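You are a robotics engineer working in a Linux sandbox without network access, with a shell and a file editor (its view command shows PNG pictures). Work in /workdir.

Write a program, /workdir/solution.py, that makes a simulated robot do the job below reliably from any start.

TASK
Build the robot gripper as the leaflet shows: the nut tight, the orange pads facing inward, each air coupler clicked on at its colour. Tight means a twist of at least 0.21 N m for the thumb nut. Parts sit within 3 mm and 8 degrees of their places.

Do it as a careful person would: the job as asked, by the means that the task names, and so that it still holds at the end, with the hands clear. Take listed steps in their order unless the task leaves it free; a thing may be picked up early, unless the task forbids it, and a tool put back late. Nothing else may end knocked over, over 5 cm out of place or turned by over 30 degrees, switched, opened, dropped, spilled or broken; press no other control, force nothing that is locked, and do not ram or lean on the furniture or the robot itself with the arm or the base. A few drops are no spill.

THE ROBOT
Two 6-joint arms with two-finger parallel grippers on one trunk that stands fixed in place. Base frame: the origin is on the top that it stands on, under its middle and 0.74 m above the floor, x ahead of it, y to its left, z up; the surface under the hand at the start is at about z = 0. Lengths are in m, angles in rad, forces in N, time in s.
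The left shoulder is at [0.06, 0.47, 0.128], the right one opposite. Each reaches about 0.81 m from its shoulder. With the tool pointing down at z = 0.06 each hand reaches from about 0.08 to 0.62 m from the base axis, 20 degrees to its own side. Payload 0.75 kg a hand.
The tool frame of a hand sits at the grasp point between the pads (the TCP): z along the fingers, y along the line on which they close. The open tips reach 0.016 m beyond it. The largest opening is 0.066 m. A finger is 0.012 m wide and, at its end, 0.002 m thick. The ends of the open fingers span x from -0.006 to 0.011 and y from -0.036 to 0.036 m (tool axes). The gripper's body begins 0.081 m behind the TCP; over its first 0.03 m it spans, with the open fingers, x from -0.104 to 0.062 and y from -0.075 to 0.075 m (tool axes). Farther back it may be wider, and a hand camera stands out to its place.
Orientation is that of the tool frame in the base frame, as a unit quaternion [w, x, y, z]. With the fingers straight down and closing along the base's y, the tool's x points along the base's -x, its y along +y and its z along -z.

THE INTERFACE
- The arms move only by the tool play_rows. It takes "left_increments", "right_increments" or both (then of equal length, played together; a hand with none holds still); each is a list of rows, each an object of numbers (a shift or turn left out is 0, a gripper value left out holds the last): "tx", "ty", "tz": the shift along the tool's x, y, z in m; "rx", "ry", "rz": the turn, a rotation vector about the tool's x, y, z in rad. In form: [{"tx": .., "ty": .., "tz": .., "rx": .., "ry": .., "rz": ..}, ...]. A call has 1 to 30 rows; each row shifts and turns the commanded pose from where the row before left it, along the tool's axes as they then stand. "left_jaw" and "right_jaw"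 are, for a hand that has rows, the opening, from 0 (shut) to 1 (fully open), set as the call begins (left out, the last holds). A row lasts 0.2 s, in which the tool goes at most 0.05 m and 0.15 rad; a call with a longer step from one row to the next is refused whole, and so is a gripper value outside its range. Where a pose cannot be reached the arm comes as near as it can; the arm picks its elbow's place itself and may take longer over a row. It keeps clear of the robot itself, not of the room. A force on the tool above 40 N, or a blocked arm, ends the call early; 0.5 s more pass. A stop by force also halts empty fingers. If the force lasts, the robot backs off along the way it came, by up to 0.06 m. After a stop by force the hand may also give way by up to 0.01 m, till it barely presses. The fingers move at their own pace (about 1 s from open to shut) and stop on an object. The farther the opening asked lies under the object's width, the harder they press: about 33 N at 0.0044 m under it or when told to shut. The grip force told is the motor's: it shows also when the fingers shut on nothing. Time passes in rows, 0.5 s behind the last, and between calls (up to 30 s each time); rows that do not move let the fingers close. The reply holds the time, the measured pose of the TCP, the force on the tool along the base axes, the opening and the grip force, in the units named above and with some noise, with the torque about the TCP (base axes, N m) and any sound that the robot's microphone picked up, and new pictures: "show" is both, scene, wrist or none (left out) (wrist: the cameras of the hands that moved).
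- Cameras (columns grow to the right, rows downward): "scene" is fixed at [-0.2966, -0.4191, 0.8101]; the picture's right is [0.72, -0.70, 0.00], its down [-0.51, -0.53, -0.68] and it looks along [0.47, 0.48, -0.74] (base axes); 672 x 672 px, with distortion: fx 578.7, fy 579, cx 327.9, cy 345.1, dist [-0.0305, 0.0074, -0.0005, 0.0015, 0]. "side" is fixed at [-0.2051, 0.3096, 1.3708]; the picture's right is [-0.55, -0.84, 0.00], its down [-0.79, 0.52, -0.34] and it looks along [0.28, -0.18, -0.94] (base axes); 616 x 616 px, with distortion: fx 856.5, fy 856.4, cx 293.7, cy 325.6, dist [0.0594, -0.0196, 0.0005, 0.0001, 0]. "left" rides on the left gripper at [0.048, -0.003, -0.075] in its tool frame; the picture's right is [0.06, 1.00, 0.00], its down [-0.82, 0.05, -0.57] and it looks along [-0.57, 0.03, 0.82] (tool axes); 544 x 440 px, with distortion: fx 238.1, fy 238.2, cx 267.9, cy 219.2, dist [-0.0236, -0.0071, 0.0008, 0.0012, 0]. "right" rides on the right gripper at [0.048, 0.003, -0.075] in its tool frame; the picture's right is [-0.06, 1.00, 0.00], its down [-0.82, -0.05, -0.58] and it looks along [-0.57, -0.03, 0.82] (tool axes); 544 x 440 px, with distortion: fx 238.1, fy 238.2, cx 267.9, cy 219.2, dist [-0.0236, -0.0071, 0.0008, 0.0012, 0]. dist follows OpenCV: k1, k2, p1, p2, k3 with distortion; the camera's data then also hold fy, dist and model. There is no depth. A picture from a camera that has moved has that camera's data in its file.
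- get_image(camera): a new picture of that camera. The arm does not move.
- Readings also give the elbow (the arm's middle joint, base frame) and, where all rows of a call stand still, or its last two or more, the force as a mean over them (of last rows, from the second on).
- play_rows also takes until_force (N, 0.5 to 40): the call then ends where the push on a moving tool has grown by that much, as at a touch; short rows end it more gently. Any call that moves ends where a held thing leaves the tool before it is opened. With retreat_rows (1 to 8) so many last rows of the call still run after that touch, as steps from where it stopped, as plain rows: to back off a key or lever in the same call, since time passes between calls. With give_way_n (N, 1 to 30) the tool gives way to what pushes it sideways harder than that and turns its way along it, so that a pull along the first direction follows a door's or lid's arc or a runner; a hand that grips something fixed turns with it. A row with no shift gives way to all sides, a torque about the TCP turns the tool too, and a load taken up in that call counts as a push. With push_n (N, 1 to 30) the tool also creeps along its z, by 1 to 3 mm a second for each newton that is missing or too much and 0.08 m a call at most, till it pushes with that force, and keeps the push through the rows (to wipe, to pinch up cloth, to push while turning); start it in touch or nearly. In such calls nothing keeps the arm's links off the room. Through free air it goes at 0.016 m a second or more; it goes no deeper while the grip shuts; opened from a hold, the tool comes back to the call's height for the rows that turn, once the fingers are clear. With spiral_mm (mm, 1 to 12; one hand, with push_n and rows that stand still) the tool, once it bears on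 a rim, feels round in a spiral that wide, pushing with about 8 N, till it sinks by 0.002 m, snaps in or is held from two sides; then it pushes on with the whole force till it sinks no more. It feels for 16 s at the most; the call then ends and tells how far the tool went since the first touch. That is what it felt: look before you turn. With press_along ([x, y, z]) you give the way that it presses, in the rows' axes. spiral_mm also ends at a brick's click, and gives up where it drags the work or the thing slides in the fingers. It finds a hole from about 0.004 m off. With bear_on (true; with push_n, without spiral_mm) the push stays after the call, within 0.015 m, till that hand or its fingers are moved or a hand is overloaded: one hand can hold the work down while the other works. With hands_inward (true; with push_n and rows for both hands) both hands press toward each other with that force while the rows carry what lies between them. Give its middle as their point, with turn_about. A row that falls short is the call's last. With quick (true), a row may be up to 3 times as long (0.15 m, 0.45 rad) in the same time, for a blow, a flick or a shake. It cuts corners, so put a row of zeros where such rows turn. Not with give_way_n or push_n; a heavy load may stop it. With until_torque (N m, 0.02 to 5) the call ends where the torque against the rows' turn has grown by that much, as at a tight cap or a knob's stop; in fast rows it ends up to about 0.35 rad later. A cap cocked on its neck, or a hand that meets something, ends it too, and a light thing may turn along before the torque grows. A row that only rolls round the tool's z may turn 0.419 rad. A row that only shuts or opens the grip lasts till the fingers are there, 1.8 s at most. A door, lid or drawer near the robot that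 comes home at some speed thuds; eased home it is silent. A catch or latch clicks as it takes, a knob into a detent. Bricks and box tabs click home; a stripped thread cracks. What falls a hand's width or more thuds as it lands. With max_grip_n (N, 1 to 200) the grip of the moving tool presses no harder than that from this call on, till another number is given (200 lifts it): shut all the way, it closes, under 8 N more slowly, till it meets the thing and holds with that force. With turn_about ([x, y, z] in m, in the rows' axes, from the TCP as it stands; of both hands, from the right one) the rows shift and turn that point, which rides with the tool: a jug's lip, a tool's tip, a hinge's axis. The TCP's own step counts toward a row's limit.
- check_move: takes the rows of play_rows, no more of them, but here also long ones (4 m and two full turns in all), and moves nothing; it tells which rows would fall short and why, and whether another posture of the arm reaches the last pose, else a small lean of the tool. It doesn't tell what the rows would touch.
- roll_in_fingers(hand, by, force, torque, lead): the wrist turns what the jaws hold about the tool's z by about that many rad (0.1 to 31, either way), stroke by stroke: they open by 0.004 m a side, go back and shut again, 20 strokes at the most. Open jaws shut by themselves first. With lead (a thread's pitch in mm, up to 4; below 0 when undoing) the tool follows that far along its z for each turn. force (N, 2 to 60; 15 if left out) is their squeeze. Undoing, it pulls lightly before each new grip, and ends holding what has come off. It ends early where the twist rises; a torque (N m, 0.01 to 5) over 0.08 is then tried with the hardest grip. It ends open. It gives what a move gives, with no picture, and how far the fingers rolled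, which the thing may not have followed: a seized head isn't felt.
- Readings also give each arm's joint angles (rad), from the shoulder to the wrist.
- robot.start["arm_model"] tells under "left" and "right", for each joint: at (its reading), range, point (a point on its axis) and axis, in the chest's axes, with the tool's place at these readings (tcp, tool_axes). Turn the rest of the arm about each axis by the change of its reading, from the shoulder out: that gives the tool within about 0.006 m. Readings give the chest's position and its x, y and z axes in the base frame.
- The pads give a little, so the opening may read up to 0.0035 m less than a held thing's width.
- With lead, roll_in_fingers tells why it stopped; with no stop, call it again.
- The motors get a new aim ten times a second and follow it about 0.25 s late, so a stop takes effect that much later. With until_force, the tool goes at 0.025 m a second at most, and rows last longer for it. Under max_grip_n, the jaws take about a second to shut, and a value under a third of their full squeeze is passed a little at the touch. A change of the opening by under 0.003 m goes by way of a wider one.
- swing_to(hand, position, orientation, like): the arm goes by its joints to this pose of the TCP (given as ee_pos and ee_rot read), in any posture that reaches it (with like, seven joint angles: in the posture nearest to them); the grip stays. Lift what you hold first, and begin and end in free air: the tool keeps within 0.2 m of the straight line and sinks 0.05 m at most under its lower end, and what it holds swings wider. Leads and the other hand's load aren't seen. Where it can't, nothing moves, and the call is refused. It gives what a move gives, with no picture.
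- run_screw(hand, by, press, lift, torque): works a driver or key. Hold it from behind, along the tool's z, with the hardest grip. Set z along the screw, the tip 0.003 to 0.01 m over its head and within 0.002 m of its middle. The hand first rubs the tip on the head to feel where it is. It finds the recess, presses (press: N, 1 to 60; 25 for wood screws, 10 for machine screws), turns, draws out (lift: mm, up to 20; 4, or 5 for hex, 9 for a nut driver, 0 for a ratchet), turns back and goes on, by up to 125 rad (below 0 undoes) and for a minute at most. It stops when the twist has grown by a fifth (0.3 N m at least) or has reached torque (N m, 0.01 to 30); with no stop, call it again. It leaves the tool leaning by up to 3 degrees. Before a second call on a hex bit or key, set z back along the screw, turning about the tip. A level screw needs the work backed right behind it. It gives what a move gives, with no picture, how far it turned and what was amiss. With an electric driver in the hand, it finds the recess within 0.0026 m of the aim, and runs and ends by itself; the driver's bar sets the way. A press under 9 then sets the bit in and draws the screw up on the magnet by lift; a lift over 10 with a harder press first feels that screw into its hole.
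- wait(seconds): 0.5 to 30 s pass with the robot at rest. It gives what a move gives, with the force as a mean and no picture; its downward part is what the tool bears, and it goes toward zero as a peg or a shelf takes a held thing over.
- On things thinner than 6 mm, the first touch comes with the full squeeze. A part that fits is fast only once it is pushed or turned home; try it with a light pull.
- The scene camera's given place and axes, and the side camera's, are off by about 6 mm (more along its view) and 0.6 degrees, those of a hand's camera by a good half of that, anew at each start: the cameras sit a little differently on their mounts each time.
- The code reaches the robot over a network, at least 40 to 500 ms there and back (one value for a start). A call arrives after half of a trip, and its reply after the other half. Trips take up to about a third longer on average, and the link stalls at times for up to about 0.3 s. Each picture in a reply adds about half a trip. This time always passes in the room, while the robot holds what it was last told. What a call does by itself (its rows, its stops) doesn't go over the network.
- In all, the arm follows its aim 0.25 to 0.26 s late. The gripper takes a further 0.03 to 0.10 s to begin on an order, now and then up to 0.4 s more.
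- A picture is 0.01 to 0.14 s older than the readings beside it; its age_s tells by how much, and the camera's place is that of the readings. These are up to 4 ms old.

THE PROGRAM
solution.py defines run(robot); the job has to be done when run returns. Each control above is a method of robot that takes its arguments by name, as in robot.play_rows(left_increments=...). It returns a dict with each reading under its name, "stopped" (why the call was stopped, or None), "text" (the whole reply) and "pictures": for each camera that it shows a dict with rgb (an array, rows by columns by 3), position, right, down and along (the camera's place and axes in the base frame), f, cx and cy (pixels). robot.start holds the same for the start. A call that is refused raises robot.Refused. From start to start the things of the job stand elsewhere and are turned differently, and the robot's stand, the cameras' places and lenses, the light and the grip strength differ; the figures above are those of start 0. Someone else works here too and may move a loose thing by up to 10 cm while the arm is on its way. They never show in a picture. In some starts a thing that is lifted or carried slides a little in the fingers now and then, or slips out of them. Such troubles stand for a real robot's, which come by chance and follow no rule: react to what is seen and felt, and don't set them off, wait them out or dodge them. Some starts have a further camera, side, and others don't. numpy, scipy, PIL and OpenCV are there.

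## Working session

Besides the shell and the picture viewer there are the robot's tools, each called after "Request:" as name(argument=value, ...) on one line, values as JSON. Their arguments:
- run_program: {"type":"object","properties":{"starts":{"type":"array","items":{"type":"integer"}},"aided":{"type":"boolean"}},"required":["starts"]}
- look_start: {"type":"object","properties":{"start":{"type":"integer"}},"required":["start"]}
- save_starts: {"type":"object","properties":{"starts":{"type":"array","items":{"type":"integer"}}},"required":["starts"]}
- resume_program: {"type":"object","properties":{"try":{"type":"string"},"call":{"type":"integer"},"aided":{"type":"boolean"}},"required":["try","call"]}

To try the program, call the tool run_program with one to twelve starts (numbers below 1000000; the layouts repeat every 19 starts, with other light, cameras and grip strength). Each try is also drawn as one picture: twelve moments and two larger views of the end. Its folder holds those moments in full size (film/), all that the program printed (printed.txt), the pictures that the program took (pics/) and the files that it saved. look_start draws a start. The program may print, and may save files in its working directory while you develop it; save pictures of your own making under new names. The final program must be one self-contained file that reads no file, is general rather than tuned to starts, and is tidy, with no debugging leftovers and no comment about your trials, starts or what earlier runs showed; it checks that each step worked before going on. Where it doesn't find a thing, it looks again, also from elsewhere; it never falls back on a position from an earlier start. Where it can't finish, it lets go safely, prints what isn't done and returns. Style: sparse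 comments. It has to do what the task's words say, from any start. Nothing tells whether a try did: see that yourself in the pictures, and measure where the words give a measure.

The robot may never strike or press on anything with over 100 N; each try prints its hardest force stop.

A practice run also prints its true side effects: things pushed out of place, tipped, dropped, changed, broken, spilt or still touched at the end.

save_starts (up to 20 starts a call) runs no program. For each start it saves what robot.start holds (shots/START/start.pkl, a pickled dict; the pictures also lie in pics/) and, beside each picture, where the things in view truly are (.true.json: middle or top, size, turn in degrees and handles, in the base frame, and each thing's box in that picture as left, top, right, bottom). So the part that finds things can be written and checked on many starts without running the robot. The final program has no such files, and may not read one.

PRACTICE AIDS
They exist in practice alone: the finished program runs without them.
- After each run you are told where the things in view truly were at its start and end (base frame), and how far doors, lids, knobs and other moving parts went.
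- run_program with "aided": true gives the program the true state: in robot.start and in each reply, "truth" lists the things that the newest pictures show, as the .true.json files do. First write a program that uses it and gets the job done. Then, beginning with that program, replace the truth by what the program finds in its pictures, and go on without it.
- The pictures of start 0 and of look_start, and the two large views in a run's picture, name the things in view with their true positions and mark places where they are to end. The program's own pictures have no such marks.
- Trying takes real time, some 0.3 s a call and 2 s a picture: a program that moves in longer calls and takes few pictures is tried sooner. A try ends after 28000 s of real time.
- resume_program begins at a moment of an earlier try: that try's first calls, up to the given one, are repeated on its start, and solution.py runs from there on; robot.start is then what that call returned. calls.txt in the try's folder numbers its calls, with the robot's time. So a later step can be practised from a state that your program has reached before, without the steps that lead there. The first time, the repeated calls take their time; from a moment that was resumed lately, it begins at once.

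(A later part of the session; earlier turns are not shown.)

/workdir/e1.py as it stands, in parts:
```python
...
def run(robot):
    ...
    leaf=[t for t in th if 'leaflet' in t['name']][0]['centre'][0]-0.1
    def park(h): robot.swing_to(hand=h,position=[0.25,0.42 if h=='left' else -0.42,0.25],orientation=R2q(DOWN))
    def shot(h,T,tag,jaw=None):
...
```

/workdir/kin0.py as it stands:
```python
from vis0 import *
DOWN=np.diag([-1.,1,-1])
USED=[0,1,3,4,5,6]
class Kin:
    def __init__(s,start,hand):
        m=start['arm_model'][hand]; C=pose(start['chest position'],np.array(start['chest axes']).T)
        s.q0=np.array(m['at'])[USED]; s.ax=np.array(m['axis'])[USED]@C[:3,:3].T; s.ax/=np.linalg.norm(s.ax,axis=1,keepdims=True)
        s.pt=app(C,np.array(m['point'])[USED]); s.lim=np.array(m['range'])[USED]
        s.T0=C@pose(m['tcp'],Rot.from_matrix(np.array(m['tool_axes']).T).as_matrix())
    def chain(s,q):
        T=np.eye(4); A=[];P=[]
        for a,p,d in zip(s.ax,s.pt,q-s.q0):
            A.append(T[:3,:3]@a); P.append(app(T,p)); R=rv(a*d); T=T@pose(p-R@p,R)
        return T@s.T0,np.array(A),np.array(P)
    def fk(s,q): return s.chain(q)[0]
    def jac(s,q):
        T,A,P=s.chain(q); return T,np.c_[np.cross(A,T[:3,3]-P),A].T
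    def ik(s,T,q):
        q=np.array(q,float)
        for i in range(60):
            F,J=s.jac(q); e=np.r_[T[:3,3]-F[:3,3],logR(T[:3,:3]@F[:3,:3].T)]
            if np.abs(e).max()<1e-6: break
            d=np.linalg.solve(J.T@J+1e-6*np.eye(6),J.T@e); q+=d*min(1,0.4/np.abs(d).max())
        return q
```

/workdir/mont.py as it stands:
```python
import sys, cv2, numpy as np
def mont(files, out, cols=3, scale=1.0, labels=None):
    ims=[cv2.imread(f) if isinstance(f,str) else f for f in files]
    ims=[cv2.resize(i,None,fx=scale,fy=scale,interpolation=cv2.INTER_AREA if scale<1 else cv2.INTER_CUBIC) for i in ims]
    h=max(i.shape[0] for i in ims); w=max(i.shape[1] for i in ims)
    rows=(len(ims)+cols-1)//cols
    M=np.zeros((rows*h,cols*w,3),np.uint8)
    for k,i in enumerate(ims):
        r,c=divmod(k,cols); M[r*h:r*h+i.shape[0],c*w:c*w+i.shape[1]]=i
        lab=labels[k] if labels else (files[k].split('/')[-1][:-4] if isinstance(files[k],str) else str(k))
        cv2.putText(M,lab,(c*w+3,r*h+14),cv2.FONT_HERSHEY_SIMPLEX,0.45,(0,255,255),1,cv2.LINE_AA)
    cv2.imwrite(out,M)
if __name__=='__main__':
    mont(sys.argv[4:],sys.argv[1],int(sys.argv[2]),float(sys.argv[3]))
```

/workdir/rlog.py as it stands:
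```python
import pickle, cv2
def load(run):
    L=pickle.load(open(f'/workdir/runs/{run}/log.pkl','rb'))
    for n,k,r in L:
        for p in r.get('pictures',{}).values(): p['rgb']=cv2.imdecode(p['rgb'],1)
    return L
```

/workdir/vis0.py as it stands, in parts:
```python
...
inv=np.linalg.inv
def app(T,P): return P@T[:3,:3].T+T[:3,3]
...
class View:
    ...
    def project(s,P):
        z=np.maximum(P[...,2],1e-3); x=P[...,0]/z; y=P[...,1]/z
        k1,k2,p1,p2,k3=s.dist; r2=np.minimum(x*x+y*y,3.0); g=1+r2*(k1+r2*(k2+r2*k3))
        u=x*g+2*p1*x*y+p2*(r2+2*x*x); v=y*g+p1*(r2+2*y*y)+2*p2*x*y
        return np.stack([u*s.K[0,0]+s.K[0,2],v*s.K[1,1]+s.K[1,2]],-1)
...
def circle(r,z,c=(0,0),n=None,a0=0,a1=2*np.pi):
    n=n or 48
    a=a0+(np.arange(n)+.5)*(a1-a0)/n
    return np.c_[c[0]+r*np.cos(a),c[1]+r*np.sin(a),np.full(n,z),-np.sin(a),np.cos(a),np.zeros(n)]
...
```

```bash
cd /workdir; cat > ds1.py <<'E'
from kin0 import *
import rlog
def shots(run):
    L=rlog.load(run); S=L[0][2]; out=[]
    for i,(n,k,r) in enumerate(L):
        if n=='note':
            r=L[i+1][2]; h=k['hand']
            out.append(dict(tag=k['tag'],hand=h,T=k.get('T'),r=r,view=View(r['pictures'][h]),q=np.array(r[h+'_joint angles'])[USED],w=r[h+'_width']))
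    return S,out
E
python3 - <<'E'
from ds1 import *
from mont import mont
ims={}
for run in ('008_start2','008_start11','008_start13','008_start4'):
    S,O=shots(run)
    for o in O:
        if o['tag'].endswith('side'):
            nm=o['tag'][:-5]; c=min([t['centre'] for t in S['truth'] if t['name']==nm],key=lambda c:np.linalg.norm(np.array(c[:2])-o['T'][:2,3]))
            u,v=o['view'].project(app(inv(o['view'].T),np.array(c))).astype(int)
            if v<0: print('out',nm,v); continue
            ims.setdefault(nm,[]).append(cv2.copyMakeBorder(o['view'].rgb[...,::-1],80,80,80,80,0)[v+20:v+140,u+20:u+140][::-1,::-1])
print({k:len(v) for k,v in ims.items()})
L=[]
for k,v in ims.items(): L+=v[:6 if k in('jaw slide','gripper finger') else 2]
mont(L,'v/a.png',6,2.6)
E
```

```text
{'jaw slide': 3, 'piston': 2, 'gripper finger': 3, 'thumb nut': 1, 'round cover': 1, 'blue air coupler': 1}
```

View /workdir/v/a.png

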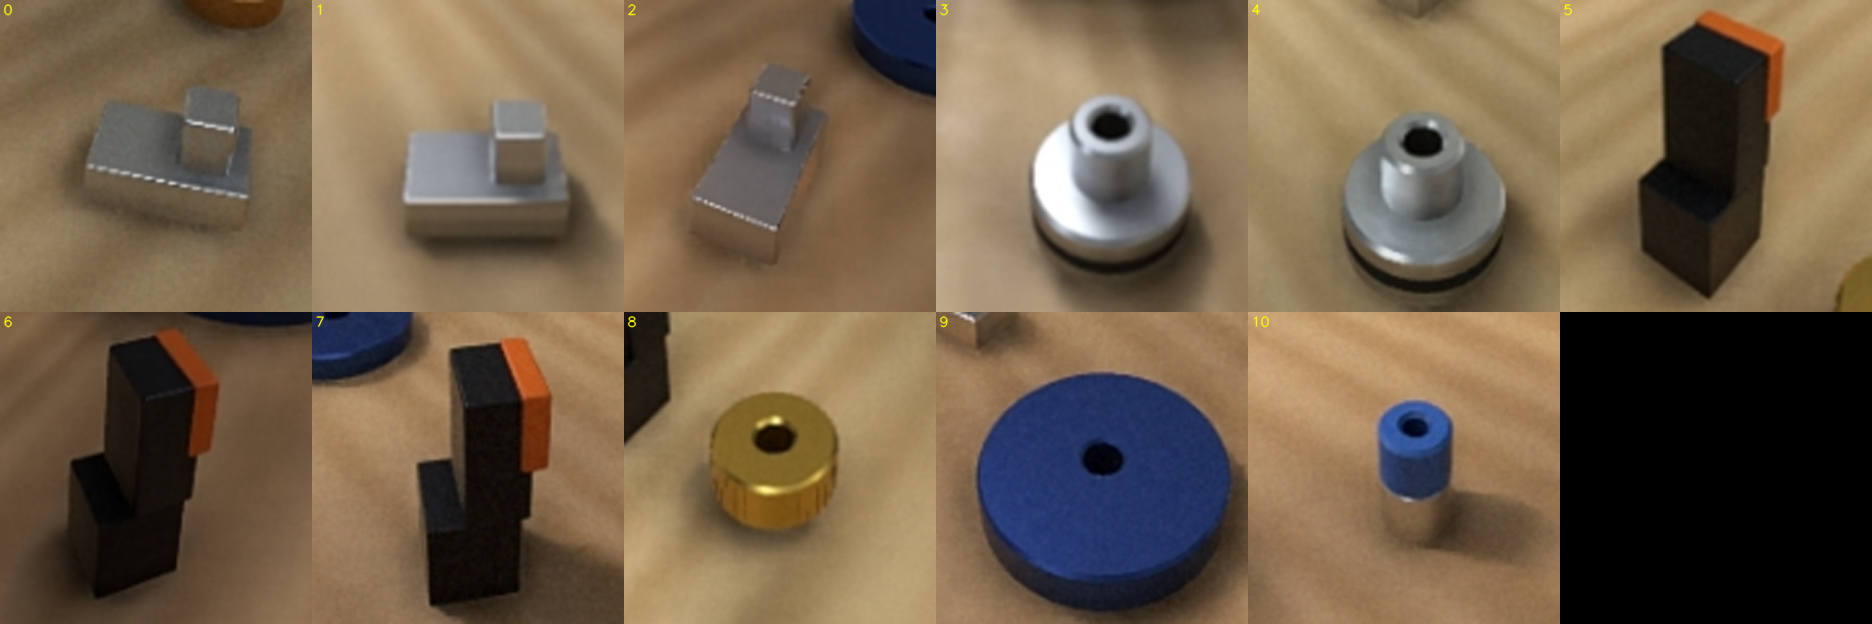

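```bash
cd /workdir; cat > lib_geo.py <<'E'
import cv2
import numpy as np
from scipy.spatial.transform import Rotation

# Lengths are in mm and angles in rad, except where the robot is addressed.
DEG = np.pi / 180
UP = np.array([0., 0., 1.])
DOWN = np.diag([-1., 1., -1.])
inv = np.linalg.inv
norm = np.linalg.norm


def rot(v):
    return cv2.Rodrigues(np.array(v, float))[0]


def rotvec(R):
    return Rotation.from_matrix(R).as_rotvec()


def pose(p=(0, 0, 0), R=None):
    T = np.eye(4)
    T[:3, 3] = p
    if R is not None:
        T[:3, :3] = R
    return T


def flat(x=0., y=0., yaw=0., z=0.):
    return pose((x, y, z), rot(UP * yaw))


def twist(x):
    return pose(x[:3], rot(x[3:6]))


def untwist(T):
    return np.r_[T[:3, 3], rotvec(T[:3, :3])]


def carry(T, P):
    return P @ T[:3, :3].T + T[:3, 3]


def yaw_of(T):
    return np.arctan2(T[1, 0], T[0, 0])


def wrap(a):
    return (a + np.pi) % (2 * np.pi) - np.pi


class Box:
    def __init__(self, x, y, z, colour, yaw=0.):
        self.lo, self.hi = np.array([x, y, z], float).T
        self.colour, self.R = colour, rot(UP * yaw)

    def depth(self, P):
        Q = P @ self.R
        return np.minimum(Q - self.lo, self.hi - Q).min(-1)

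    def edges(self, step):
        out = []
        for i, t in enumerate(np.eye(3)):
            j, k = (i + 1) % 3, (i + 2) % 3
            n = max(2, int((self.hi[i] - self.lo[i]) / step))
            along = np.linspace(self.lo[i], self.hi[i], n + 2)[1:-1]
            for u in (self.lo[j], self.hi[j]):
                for v in (self.lo[k], self.hi[k]):
                    p = np.zeros((n, 3))
                    p[:, i], p[:, j], p[:, k] = along, u, v
                    out.append(np.stack([p, p * 0 + t, p * 0 + np.eye(3)[j]], 1) @ self.R.T)
        return np.concatenate(out)


class Cylinder:
    def __init__(self, r, z, colour, at=(0., 0.)):
        self.r, self.z, self.colour, self.at = r, z, colour, np.array(at[:2], float)

    def depth(self, P):
        radial = self.r - np.hypot(P[..., 0] - self.at[0], P[..., 1] - self.at[1])
        return np.minimum(radial, np.minimum(P[..., 2] - self.z[0], self.z[1] - P[..., 2]))

    def edges(self, step):
        n = max(16, int(2 * np.pi * self.r / step))
        a = (np.arange(n) + .5) * 2 * np.pi / n
        out = np.stack([np.cos(a), np.sin(a), 0 * a], 1)
        return np.concatenate([np.stack([out * self.r + np.r_[self.at, z], np.cross(UP, out), out], 1)
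                               for z in self.z])

    def outline(self, eye, step):
        d = eye[:2] - self.at
        if norm(d) < 1.5 * self.r:
            return np.zeros((0, 3, 3))
        n = max(2, int((self.z[1] - self.z[0]) / step / 2))
        rows = []
        for side in (-1, 1):
            a = np.arctan2(d[1], d[0]) + side * np.arccos(self.r / norm(d))
            out = np.array([np.cos(a), np.sin(a), 0])
            rows += [[out * self.r + np.r_[self.at, z], UP, out] for z in np.linspace(*self.z, n + 2)[1:-1]]
        return np.array(rows)


class Shape:
    """Solids laid over one another in order; a solid of colour 0 is a hollow."""

    def __init__(self, solids, step=1.3):
        self.solids, self.step = solids, step
        E = np.concatenate([s.edges(step) for s in solids])
        a, b = 0.05 * E[:, 2], 0.05 * np.cross(E[:, 1], E[:, 2])
        near = np.stack([self.colour(E[:, 0] + i * a + j * b) for i in (-1, 1) for j in (-1, 1)], 1)
        filled = (near > 0).sum(1)
        two_tone = (filled == 2) & (near.sum(1) != 2 * near.max(1))
        E = E[(filled == 1) | two_tone]
        self.corners = E[np.unique(E[:, :2].reshape(-1, 6).round(2), axis=0, return_index=True)[1]]
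        self.radius = norm(E[:, 0, :2], axis=1).max()
        self.height = E[:, 0, 2].max()

    def colour(self, P):
        c = np.zeros(P.shape[:-1], int)
        for s in self.solids:
            c[s.depth(P) > 0] = s.colour
        return c

    def depth(self, P):
        d = np.full(P.shape[:-1], -1e3)
        for s in self.solids:
            d = np.maximum(d, s.depth(P)) if s.colour else np.minimum(d, -s.depth(P))
        return d

    def edges(self, eye):
        out = [self.corners]
        for s in self.solids:
            if isinstance(s, Cylinder) and s.colour and s.z[1] - s.z[0] > 4:
                E = s.outline(eye, self.step)
                out.append(E[(self.depth(E[:, 0] + 0.1 * E[:, 2]) < 0) & (self.depth(E[:, 0] - 0.1 * E[:, 2]) > 0)])
        return np.concatenate(out)


SIGHT = np.cumsum(np.linspace(0.5, 3.0, 48))


def hidden(P, eye, blockers):
    """Which points P have a blocker (pose, shape, margin) between them and the eye."""
    d = eye - P
    length = norm(d, axis=1, keepdims=True)
    Q = P[:, None] + np.minimum(SIGHT, length)[..., None] * (d / length)[:, None]
    out = np.zeros(len(P), bool)
    for T, shape, margin in blockers:
        L = carry(inv(T), Q)
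        close = (np.hypot(L[..., 0], L[..., 1]) < shape.radius + 3) & (L[..., 2] < shape.height + 3)
        hit = np.zeros(close.shape, bool)
        hit[close] = shape.depth(L[close]) > -margin
        out |= hit.any(1)
    return out


class View:
    def __init__(self, pic):
        self.rgb = pic['rgb']
        self.height, self.width = self.rgb.shape[:2]
        self.K = np.array([[pic['f'], 0, pic['cx']], [0, pic.get('fy', pic['f']), pic['cy']], [0, 0, 1.]])
        self.dist = np.array(pic.get('dist', np.zeros(5)), float)
        axes = np.stack([pic['right'], pic['down'], pic['along']], 1)
        self.T = pose(np.array(pic['position']) * 1e3, Rotation.from_matrix(axes).as_matrix())
        self.img = cv2.GaussianBlur(self.rgb.astype(np.float32), (0, 0), 0.7)

    def project(self, P):
        z = np.maximum(P[..., 2], 1.)
        x, y = P[..., 0] / z, P[..., 1] / z
        k1, k2, p1, p2, k3 = self.dist
        r2 = np.minimum(x * x + y * y, 3.)
        g = 1 + r2 * (k1 + r2 * (k2 + r2 * k3))
        u = x * g + 2 * p1 * x * y + p2 * (r2 + 2 * x * x)
        v = y * g + p1 * (r2 + 2 * y * y) + 2 * p2 * x * y
        return np.stack([u, v], -1) * self.K.diagonal()[:2] + self.K[:2, 2]

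    def rays(self, uv):
        n = cv2.undistortPoints(np.array(uv, float).reshape(-1, 1, 2), self.K, self.dist).reshape(-1, 2)
        return np.c_[n, np.ones(len(n))]

    def within(self, uv, border=3):
        return ((uv > border) & (uv < np.array([self.width, self.height]) - 1 - border)).all(-1)

    def sample(self, uv, img=None):
        uv = np.clip(uv, -1e3, 1e4).astype(np.float32)
        return cv2.remap(self.img if img is None else img, uv[..., 0], uv[..., 1], cv2.INTER_LINEAR,
                         borderMode=cv2.BORDER_REPLICATE)

    def normals(self, T, E):
        uv = self.project(carry(T, E[:, 0]))
        t = self.project(carry(T, E[:, 0] + 0.1 * E[:, 1])) - uv
        t /= norm(t, axis=1, keepdims=True) + 1e-9
        return uv, t, np.c_[t[:, 1], -t[:, 0]]

    def snap(self, T, E, reach):
        """For each model edge point, the nearby picture edge: place, normal and weight."""
        uv, t, n = self.normals(T, E)
        d = np.arange(-reach - 1, reach + 1.01, 0.5)
        grid = uv[:, None] + d[None, :, None] * n[:, None]
        profile = sum(self.sample(grid + k * t[:, None]) for k in (-1.3, 0, 1.3)) / 3
        g, d = norm(profile[:, 2:] - profile[:, :-2], axis=2), d[1:-1]
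        peak = (g[:, 1:-1] >= g[:, 2:]) & (g[:, 1:-1] > g[:, :-2])
        worth = np.where(peak, np.sqrt(g[:, 1:-1]) * np.exp(-(d[1:-1] / reach) ** 2 * 0.7), 0)
        i, k = worth.argmax(1) + 1, np.arange(len(E))
        a, b, c = g[k, i - 1], g[k, i], g[k, i + 1]
        shift = d[i] + 0.25 * np.clip((a - c) / np.minimum(a - 2 * b + c, -1e-6), -1, 1)
        good = (worth.max(1) > 0) & self.within(uv)
        return uv + shift[:, None] * n, n, np.where(good, b * b / (b * b + 64), 0)


def fit(view, place, shape, x, information, reaches, blockers=None, edges=None):
    """Fits parameters x of place(x), a shape's pose in the camera, to the picture's edges.

    information: inverse covariance of the prior, which lies at x = 0.
    Returns x, the picture's own information on it, and the share of edges that were met.
    """
    x = np.array(x, float)
    seen, share, E = np.zeros((len(x), len(x))), 0., None
    for count, reach in enumerate(reaches):
        T = place(x)
        if count % 2 == 0:
            E = visible(view, T, shape, blockers(x) if blockers else []) if edges is None else edges
        if len(E) < 8:
            return x, seen * 0, 0.
        target, n, weight = view.snap(T, E, reach)

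        def miss(v):
            return ((view.project(carry(place(v), E[:, 0])) - target) * n).sum(1)

        scale = max(0.45, 0.22 * reach)
        J = np.stack([(miss(x + 1e-5 * e) - miss(x)) / 1e-5 for e in np.eye(len(x))], 1)
        for _ in range(5):
            r = miss(x)
            w = weight / (1 + (r / scale) ** 2) / (2 * scale) ** 2
            seen = (J.T * w) @ J
            x = x - np.linalg.solve(seen + information, (J.T * w) @ r + information @ x)
        share = float(np.mean(weight * np.exp(-miss(x) ** 2 / 2)))
    return x, seen, share


def visible(view, T, shape, blockers):
    eye = inv(T)[:3, 3]
    E = shape.edges(eye)
    P = carry(T, E[:, 0])
    keep = view.within(view.project(P)) & (P[:, 2] > 10)
    E, P = E[keep], P[keep]
    return E[~hidden(P, np.zeros(3), [(T, shape, -0.12)] + list(blockers))]
E
cat > lib_parts.py <<'E'
from lib_geo import *
STEEL, GREY, BLUE, RED, ORANGE, BLACK, YELLOW, BRASS, BRONZE = range(1, 10)
G0=dict(H=50.,Rb=18.3,sw=10.4,se=55.,sd=12.,rp=47.1,rd=12.4,rs=47.1,rh=6.05,rn=4.,hn=10.6,rt=3.9,ht=25.3,
  p_r=17.8,p_h=12.,p_hr=8.8,p_H=27.,p_i=4.5,p_o0=3.,p_o1=7.,
  r_r=17.8,r_i=9.5,r_h=13.,n_r=13.8,n_i=4.5,n_h=16.5,n_0=4.,c_r=28.,c_i=4.7,c_h=10.,
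  s_l=18.,s_w=10.,s_h=13.,s_p0=3.,s_p1=13.,s_pw=5.,s_H=26.,
  f_b0=-12.5,f_b1=6.5,f_w=10.,f_h=22.,f_u0=-3.5,f_u1=8.5,f_u2=18.,f_H=52.5,f_p1=12.5,f_p0=34.,f_uw=10.,f_pw=10.,
  k_r=8.,k_i=3.2,k_H=27.,k_h=14.,k_r0=7.5,e_r=6.,e_H=42.,e_h=28.,e_r0=5.6)
def polar(r,a): return r*np.array([np.cos(a),np.sin(a)])
def build(G):
    g=type('g',(),G); H=g.H
    body=[Cylinder(62,(5,H),GREY)]+[Box((0,g.se),(-g.sw,g.sw),(H-g.sd,H+1),0,(60+120*k)*DEG) for k in range(3)]
    body+=[Cylinder(g.Rb,(H-27,H+1),0),Cylinder(g.rh,(H-20,H+1),0,(g.rs,0)),Cylinder(g.rt,(H-27,H+g.ht),STEEL)]
    for a,c in ((120,RED),(240,BLUE)): body+=[Cylinder(g.rd,(H-1,H),c,polar(g.rp,a*DEG)),Cylinder(g.rn,(H-.5,H+g.hn),BRASS,polar(g.rp,a*DEG))]
    S={'gripper body':lambda:Shape(body,2.2),
     'piston':lambda:Shape([Cylinder(g.p_r,(g.p_o0,g.p_h),STEEL),Cylinder(g.p_r,(g.p_o0,g.p_o1),BLACK),Cylinder(g.p_hr,(g.p_h-1,g.p_H),STEEL),Cylinder(g.p_i,(-1,40),0)]),
     'bronze ring':lambda:Shape([Cylinder(g.r_r,(0,g.r_h),BRONZE),Cylinder(g.r_i,(-1,40),0)]),
     'thumb nut':lambda:Shape([Cylinder(g.n_r,(g.n_0,g.n_h),BRASS),Cylinder(g.n_i,(-1,40),0)]),
     'round cover':lambda:Shape([Cylinder(g.c_r,(0,g.c_h),BLUE),Cylinder(g.c_i,(-1,40),0)]),
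     'jaw slide':lambda:Shape([Box((-g.s_l,g.s_l),(-g.s_w,g.s_w),(0,g.s_h),STEEL),Box((g.s_p0,g.s_p1),(-g.s_pw,g.s_pw),(g.s_h-1,g.s_H),STEEL)]),
     'gripper finger':lambda:Shape([Box((g.f_b0,g.f_b1),(-g.f_w,g.f_w),(0,g.f_h),BLACK),Box((g.f_u0,g.f_u1),(-g.f_w,g.f_w),(g.f_u2,g.f_H),BLACK),Box((g.f_u1,g.f_p1),(-g.f_w,g.f_w),(g.f_p0,g.f_H),ORANGE)]),
     'blue air coupler':lambda:Shape([Cylinder(g.k_r0,(0,g.k_h+1),STEEL),Cylinder(g.k_r,(g.k_h,g.k_H),BLUE),Cylinder(g.k_i,(15,40),0)]),
     'red air coupler':lambda:Shape([Cylinder(g.k_r0,(0,g.k_h+1),STEEL),Cylinder(g.k_r,(g.k_h,g.k_H),RED),Cylinder(g.k_i,(15,40),0)]),
     'jaw sensor':lambda:Shape([Cylinder(g.e_r0,(0,g.e_h+1),STEEL),Cylinder(g.e_r,(g.e_h,g.e_H),YELLOW)])}
    return S
E
cat > dev.py <<'E'
from lib_geo import *
import rlog
from mont import mont
np.set_printoptions(suppress=True,linewidth=200,precision=2)
USED=[0,1,3,4,5,6]
def q2R(q): return Rotation.from_quat([q[1],q[2],q[3],q[0]]).as_matrix()
def read_pose(r,h): return pose(np.array(r[h+'_ee_pos'])*1e3,q2R(r[h+'_ee_rot']))
def shots(run):
    L=rlog.load(run); S=L[0][2]; out=[]
    for i,(n,k,r) in enumerate(L):
        if n=='note':
            r=L[i+1][2]; h=k['hand']
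            out.append(dict(tag=k['tag'],hand=h,T=k.get('T'),r=r,view=View(r['pictures'][h]),q=np.array(r[h+'_joint angles'])[USED],w=r[h+'_width']*1e3,tool=read_pose(r,h)))
    return S,out
def big(view,k): return cv2.resize(view.rgb[...,::-1],None,fx=k,fy=k,interpolation=cv2.INTER_CUBIC)
def dots(im,uv,k,col=(0,255,0),r=12):
    for u,v in uv:
        if abs(u)<5000 and abs(v)<5000: cv2.circle(im,(int(((u+.5)*k-.5)*16),int(((v+.5)*k-.5)*16)),r,col,-1,cv2.LINE_AA,4)
def draw(view,T,shape,im,k,col=(0,255,0),blockers=()):
    dots(im,view.project(carry(T,visible(view,T,shape,blockers)[:,0])),k,col)
def crop(im,view,P,k,half=60):
    u,v=(view.project(np.array(P,float))*k).astype(int); h=int(half*k)
    u=np.clip(u,0,im.shape[1]); v=np.clip(v,0,im.shape[0])
    return cv2.copyMakeBorder(im,h,h,h,h,0)[v:v+2*h,u:u+2*h]
def true_pose(t):
    return flat(t['centre'][0]*1e3,t['centre'][1]*1e3,(t['yaw']-(90 if 'body' in t['name'] else 0))*DEG)
class Kin:
    def __init__(s,start,hand):
        m=start['arm_model'][hand]; C=pose(np.array(start['chest position'])*1e3,np.array(start['chest axes']).T)
        s.q0=np.array(m['at'])[USED]; s.ax=np.array(m['axis'])[USED]@C[:3,:3].T; s.ax/=norm(s.ax,axis=1,keepdims=True)
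        s.pt=carry(C,np.array(m['point'])[USED]*1e3); s.lim=np.array(m['range'])[USED]
        s.T0=C@pose(np.array(m['tcp'])*1e3,Rotation.from_matrix(np.array(m['tool_axes']).T).as_matrix())
    def chain(s,q):
        T=np.eye(4); A=[];P=[]
        for a,p,d in zip(s.ax,s.pt,q-s.q0):
            A.append(T[:3,:3]@a); P.append(carry(T,p)); R=rot(a*d); T=T@pose(p-R@p,R)
        return T@s.T0,np.array(A),np.array(P)
    def fk(s,q): return s.chain(q)[0]
    def jac(s,q):
        T,A,P=s.chain(q); return T,np.c_[np.cross(A,T[:3,3]-P),A].T
    def ik(s,T,q):
        q=np.array(q,float); W=np.r_[[1e-3]*3,1,1,1]
        for i in range(60):
            F,J=s.jac(q); e=W*np.r_[T[:3,3]-F[:3,3],rotvec(T[:3,:3]@F[:3,:3].T)]; J=J*W[:,None]
            if np.abs(e).max()<1e-6: break
            d=np.linalg.solve(J.T@J+1e-6*np.eye(6),J.T@e); q+=d*min(1,0.4/np.abs(d).max())
        return q
    def grav(s,q):
        T,A,P=s.chain(q); out=np.zeros(6)
        for n,c,m in ((2,P[2],0.6),(4,P[4],0.9),(6,carry(T,np.array([-10,0,-110.])),0.9)):
            out[:n]+=(np.cross(A[:n],c-P[:n])@-UP)*m*9.81e-3
        return out
E
cat > cal1.py <<'E'
from dev import *
from lib_parts import *
import pickle,sys
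SH={k:f() for k,f in build(G0).items()}
out={}
for run in ('008_start2','008_start11','008_start13','008_start4'):
    S,O=shots(run); B=true_pose(S['truth'][0]); ims=[]
    for h in ('left','right'):
        corr=np.eye(4)
        for o in O:
            if o['hand']!=h or o['tag'] not in('body','jaw'): continue
            v=o['view']; T0=inv(corr@v.T)@B; best=None
            for d in ([0,0],[8,0],[-8,0],[0,8],[0,-8]):
                x,I,sh=fit(v,lambda x:T0@twist(x),SH['gripper body'],np.r_[d,0,0,0,0],np.diag([1/15**2]*3+[1/.06**2]*3),(20,14,9,6,4,2.5,2))
                if best is None or sh>best[2]: best=x,I,sh
                if sh>0.55: break
            x,I,sh=best; o['CB']=T0@twist(x); o['I']=I; o['share']=sh
            C=B@inv(o['CB'])
            if sh>0.5: corr=C@inv(v.T)
            tcp=inv(v.T)@o['tool'][:,3]
            print(run,h,o['tag'],round(sh,2),'tcp err',(C@tcp-o['tool'][:,3])[:3],'rot',rotvec(C[:3,:3]@v.T[:3,:3].T)/DEG,'q',o['q'])
    out[run]=(S,O)
pickle.dump(out,open('cal1.pkl','wb'))
E
time python3 cal1.py | cut -c5-140 | head -42
```

```text
start2 left body 0.81 tcp err [1.54 6.75 4.6 ] rot [0.38 3.53 2.89] q [1.38 0.17 1.6  0.   1.22 0.  ]
start2 left body 0.81 tcp err [4.27 6.35 2.14] rot [0.23 3.68 3.45] q [ 1.38 -0.04  2.07 -0.01  0.62  0.01]
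start2 left body 0.76 tcp err [2.89 5.41 4.02] rot [0.47 3.73 3.3 ] q [ 1.42  0.05  1.89  0.01  0.92 -1.  ]
start2 left body 0.82 tcp err [0.67 2.78 5.89] rot [0.74 3.59 2.97] q [ 1.35  0.05  1.89  0.16  1.   -2.2 ]
start2 left body 0.83 tcp err [1.53 6.4  3.35] rot [0.44 3.7  3.3 ] q [ 1.34  0.05  1.89 -0.    0.92  1.  ]
start2 left body 0.8 tcp err [0.59 7.28 2.22] rot [0.42 3.42 3.66] q [ 1.41  0.05  1.89 -0.16  1.    2.2 ]
start2 left body 0.75 tcp err [1.3  5.98 5.43] rot [0.62 3.19 3.05] q [ 1.39  0.36  1.47 -0.    1.34  0.01]
start2 left jaw 0.73 tcp err [1.5  6.08 5.43] rot [0.54 3.33 3.05] q [ 1.39  0.36  1.47 -0.    1.34  0.01]
start2 left jaw 0.71 tcp err [1.82 6.39 5.32] rot [0.5  3.4  3.07] q [ 1.39  0.36  1.47 -0.    1.34  0.  ]
start2 left jaw 0.66 tcp err [1.65 6.27 5.28] rot [0.64 3.29 3.07] q [ 1.39  0.36  1.47 -0.    1.34  0.  ]
start2 left jaw 0.74 tcp err [1.5  5.97 5.5 ] rot [0.57 3.22 3.03] q [1.39 0.36 1.47 0.   1.33 0.  ]
start2 right body 0.79 tcp err [-4.18  0.49  5.26] rot [ 0.39 -1.53  0.91] q [1.42 0.55 1.02 0.   1.42 0.01]
start2 right body 0.8 tcp err [-6.12 -0.44  4.52] rot [ 0.32 -1.76  1.33] q [1.42 0.28 1.66 0.   0.72 0.  ]
start2 right body 0.78 tcp err [-6.38  2.51  5.76] rot [ 0.12 -1.36  1.37] q [ 1.39  0.38  1.43 -0.01  1.05  1.01]
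start2 right body 0.79 tcp err [-5.92  5.96  6.44] rot [ 0.58 -1.16  1.45] q [ 1.44  0.38  1.43 -0.15  1.13  2.16]
start2 right body 0.82 tcp err [-1.69  0.49  5.31] rot [ 0.51 -1.65  1.27] q [ 1.45  0.38  1.43  0.01  1.05 -1.01]
start2 right body 0.81 tcp err [-0.54  3.15  5.09] rot [ 0.82 -2.04  0.98] q [ 1.4   0.38  1.43  0.15  1.13 -2.17]
start2 right body 0.8 tcp err [-4.06  1.66  5.15] rot [ 0.09 -1.47  0.97] q [ 1.41  0.79  0.73  0.    1.64 -0.01]
start2 right jaw 0.73 tcp err [-4.32  1.64  5.25] rot [ 0.09 -1.6   0.9 ] q [ 1.41  0.8   0.73  0.    1.65 -0.01]
start2 right jaw 0.64 tcp err [-4.32  1.55  5.23] rot [ 0.2  -1.65  0.88] q [ 1.41  0.8   0.73  0.    1.64 -0.01]
start2 right jaw 0.69 tcp err [-4.34  1.77  5.28] rot [ 0.02 -1.71  0.87] q [ 1.42  0.8   0.73  0.    1.64 -0.01]
start2 right jaw 0.79 tcp err [-4.01  1.75  5.05] rot [ 0.08 -1.52  0.97] q [ 1.42  0.8   0.73  0.    1.64 -0.01]
start11 left body 0.82 tcp err [0.46 1.26 5.22] rot [ 0.27 -1.   -0.65] q [1.33 0.48 1.14 0.   1.38 0.  ]
start11 left body 0.84 tcp err [-2.31  2.55  3.49] rot [ 0.03 -1.43 -1.09] q [ 1.33  0.22  1.74  0.    0.69 -0.  ]
start11 left body 0.8 tcp err [ 2.35 -0.05  5.08] rot [ 0.34 -1.58 -0.83] q [ 1.36  0.32  1.52  0.01  1.02 -1.01]
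start11 left body 0.79 tcp err [ 4.14 -3.1   4.86] rot [-0.1  -1.45 -0.79] q [ 1.3   0.32  1.51  0.15  1.1  -2.17]
start11 left body 0.8 tcp err [-4.11 -0.3   4.86] rot [ 0.12 -1.28 -0.93] q [ 1.29  0.32  1.51 -0.01  1.02  1.01]
start11 left body 0.81 tcp err [-4.42 -4.74  5.91] rot [-0.31 -1.41 -0.97] q [ 1.35  0.32  1.52 -0.15  1.11  2.17]
start11 left body 0.81 tcp err [-0.07  0.7   5.04] rot [ 0.2  -1.28 -0.49] q [ 1.33  0.69  0.92 -0.    1.56  0.  ]
start11 left jaw 0.76 tcp err [-0.02  0.68  5.19] rot [ 0.18 -1.24 -0.47] q [ 1.33  0.69  0.91 -0.    1.56  0.  ]
start11 left jaw 0.71 tcp err [0.04 0.91 5.2 ] rot [ 0.13 -1.27 -0.44] q [1.33 0.7  0.91 0.   1.56 0.  ]
start11 left jaw 0.6 tcp err [0.   0.99 5.03] rot [ 0.18 -1.26 -0.49] q [1.33 0.7  0.91 0.   1.56 0.  ]
start11 left jaw 0.81 tcp err [0.34 0.54 5.27] rot [ 0.32 -1.04 -0.56] q [1.33 0.7  0.9  0.   1.56 0.  ]
start11 right body 0.84 tcp err [-3.51  5.57  4.55] rot [ 1.69 -2.05  0.31] q [1.3  0.29 1.44 0.   1.27 0.  ]
start11 right body 0.83 tcp err [-5.28  2.16  6.4 ] rot [ 2.05 -1.83  0.55] q [ 1.3   0.07  1.94 -0.    0.65 -0.  ]
start11 right body 0.8 tcp err [-6.06  3.39  5.13] rot [ 1.64 -1.98  0.47] q [ 1.26  0.16  1.75 -0.01  0.95  1.  ]
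start11 right body 0.81 tcp err [-8.94  6.21  5.13] rot [ 1.49 -1.44  0.89] q [ 1.33  0.15  1.75 -0.16  1.04  2.19]
start11 right body 0.83 tcp err [-3.62  6.41  6.08] rot [ 1.91 -1.57  0.58] q [ 1.34  0.16  1.75  0.01  0.95 -1.  ]
start11 right body 0.82 tcp err [-3.94  7.98  5.27] rot [ 1.41 -1.98  0.32] q [ 1.27  0.16  1.74  0.16  1.04 -2.19]
start11 right body 0.81 tcp err [-3.1   6.63  3.18] rot [ 1.73 -2.11  0.36] q [ 1.29  0.48  1.28  0.    1.41 -0.01]
start11 right jaw 0.77 tcp err [-2.91  6.15  3.12] rot [ 1.79 -2.07  0.32] q [ 1.3   0.48  1.28  0.    1.41 -0.  ]
start11 right jaw 0.75 tcp err [-2.9   6.2   3.13] rot [ 1.83 -2.05  0.34] q [ 1.3   0.48  1.27  0.    1.41 -0.  ]
real	0m11.412s
user	0m8.236s
sys	0m2.922s
```

```bash
cd /workdir; cat > cal2.py <<'E'
from dev import *
import pickle
from scipy.optimize import least_squares
D=pickle.load(open('cal1.pkl','rb'))
def campose(K,o,th):
    q=o['q']; g=K.grav(q); d=th[:6].copy(); d[[1,2,4]]+=th[12:15]*g[[1,2,4]]
    return twist(th[15:21])@K.fk(q+d)@inv(K.fk(q))@o['view'].T@twist(th[6:12])
def solve(K,obs,sig):
    def res(z):
        th=z*sig; r=[z]
        for o in obs: r.append(o['L']@untwist(inv(o['C'])@campose(K,o,th)))
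        return np.concatenate(r)
    return least_squares(res,np.zeros(len(sig)),loss='soft_l1',f_scale=2).x*sig
def whiten(o,T,I):
    # information about the camera pose, in its own frame, with floor noise
    Jm=np.stack([untwist(T@twist(1e-4*e)@inv(T))/1e-4 for e in np.eye(6)],1)
    Cov=Jm@inv(I+1e-6*np.eye(6))@Jm.T
    Jt=np.stack([untwist(pose([0,0,90])@twist(1e-4*e)@pose([0,0,-90]))/1e-4 for e in np.eye(6)],1)
    return np.linalg.cholesky(inv(Cov+Jt@np.diag([.4**2]*3+[.003**2]*3)@Jt.T)).T
SIG=np.r_[[.03]*6,[3]*3,[.008]*3,[.004,.006,.02],[.4,.4,.3,1e-5,1e-5,.005]]
if __name__=='__main__':
  for run,(S,O) in D.items():
    B=true_pose(S['truth'][0])
    for h in ('left','right'):
        K=Kin(S,h); obs=[o for o in O if o['hand']==h and o.get('share',0)>.55 and o['tag']=='body']
        for o in obs: o['C']=B@inv(o['CB']); o['L']=whiten(o,o['CB'],o['I'])
        th=solve(K,obs,SIG)
        print(run,h,'off',th[:6]/DEG,'mount',th[6:9],th[9:12]/DEG,'flex',th[12:15]/DEG)
        E=[]
        for o in obs:
            P=campose(K,o,th); tcp=inv(o['view'].T)@o['tool'][:,3]
            E.append(np.r_[(o['C']@tcp-P@tcp)[:3],rotvec(o['C'][:3,:3]@P[:3,:3].T)/DEG])
        print('    rms',np.sqrt(np.mean(np.square(E),0)),len(obs))
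        S['th_'+h]=th
  pickle.dump(D,open('cal2.pkl','wb'))
E
time python3 cal2.py
```

```text
008_start2 left off [-1.64 -0.87  0.13  3.28  1.87  0.84] mount [ 0.91 -0.23 -0.56] [-0.08  0.02 -0.08] flex [ 0.04 -0.04  0.06]
    rms [0.27 0.23 0.14 0.14 0.15 0.06] 7
008_start2 right off [ 0.94  0.16 -0.19 -1.46 -0.61 -0.03] mount [ 0.6   0.76 -5.17] [ 0.25 -0.13 -0.11] flex [-0.   -0.03  0.33]
    rms [0.33 0.16 0.09 0.12 0.17 0.08] 7
008_start11 left off [ 0.62  0.51 -0.08 -1.48 -0.26  0.07] mount [ 1.02  0.71 -6.92] [ 0.2  -0.05 -0.07] flex [-0.01 -0.09  0.16]
    rms [0.35 0.18 0.15 0.14 0.19 0.04] 7
008_start11 right off [ 1.41 -0.11  0.39 -1.48 -2.52  0.92] mount [-2.04  2.44 -5.35] [-0.21 -0.23 -0.02] flex [ 0.03 -0.02  0.19]
    rms [0.24 0.28 0.08 0.15 0.2  0.07] 7
008_start13 left off [ 0.22 -0.26  0.21 -0.17  0.04  4.26] mount [-1.02 -0.13 -6.69] [-0.26  0.39  0.04] flex [ 0.01 -0.05 -0.13]
    rms [0.19 0.2  0.09 0.13 0.15 0.04] 7
008_start13 right off [ 1.07  0.81 -0.55 -2.44 -0.03  1.77] mount [-0.15 -1.05 -5.67] [-0.38 -0.12  0.06] flex [-0.02 -0.08  0.2 ]
    rms [0.23 0.32 0.16 0.2  0.14 0.09] 7
008_start4 left off [ 0.51 -0.11  0.44 -0.66 -1.05 -2.69] mount [-0.26  1.72 -0.65] [-0.14 -0.36 -0.04] flex [ 0.02 -0.02 -0.01]
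    rms [0.12 0.27 0.17 0.09 0.15 0.04] 7
008_start4 right off [ 2.46  1.72 -0.74 -5.61 -1.39  1.73] mount [-0.98  0.59 -4.61] [-0.03 -0.41 -0.11] flex [-0.04 -0.07  0.06]
    rms [0.41 0.46 0.15 0.22 0.2  0.16] 7
real	0m18.117s
user	0m14.684s
sys	0m2.432s
```

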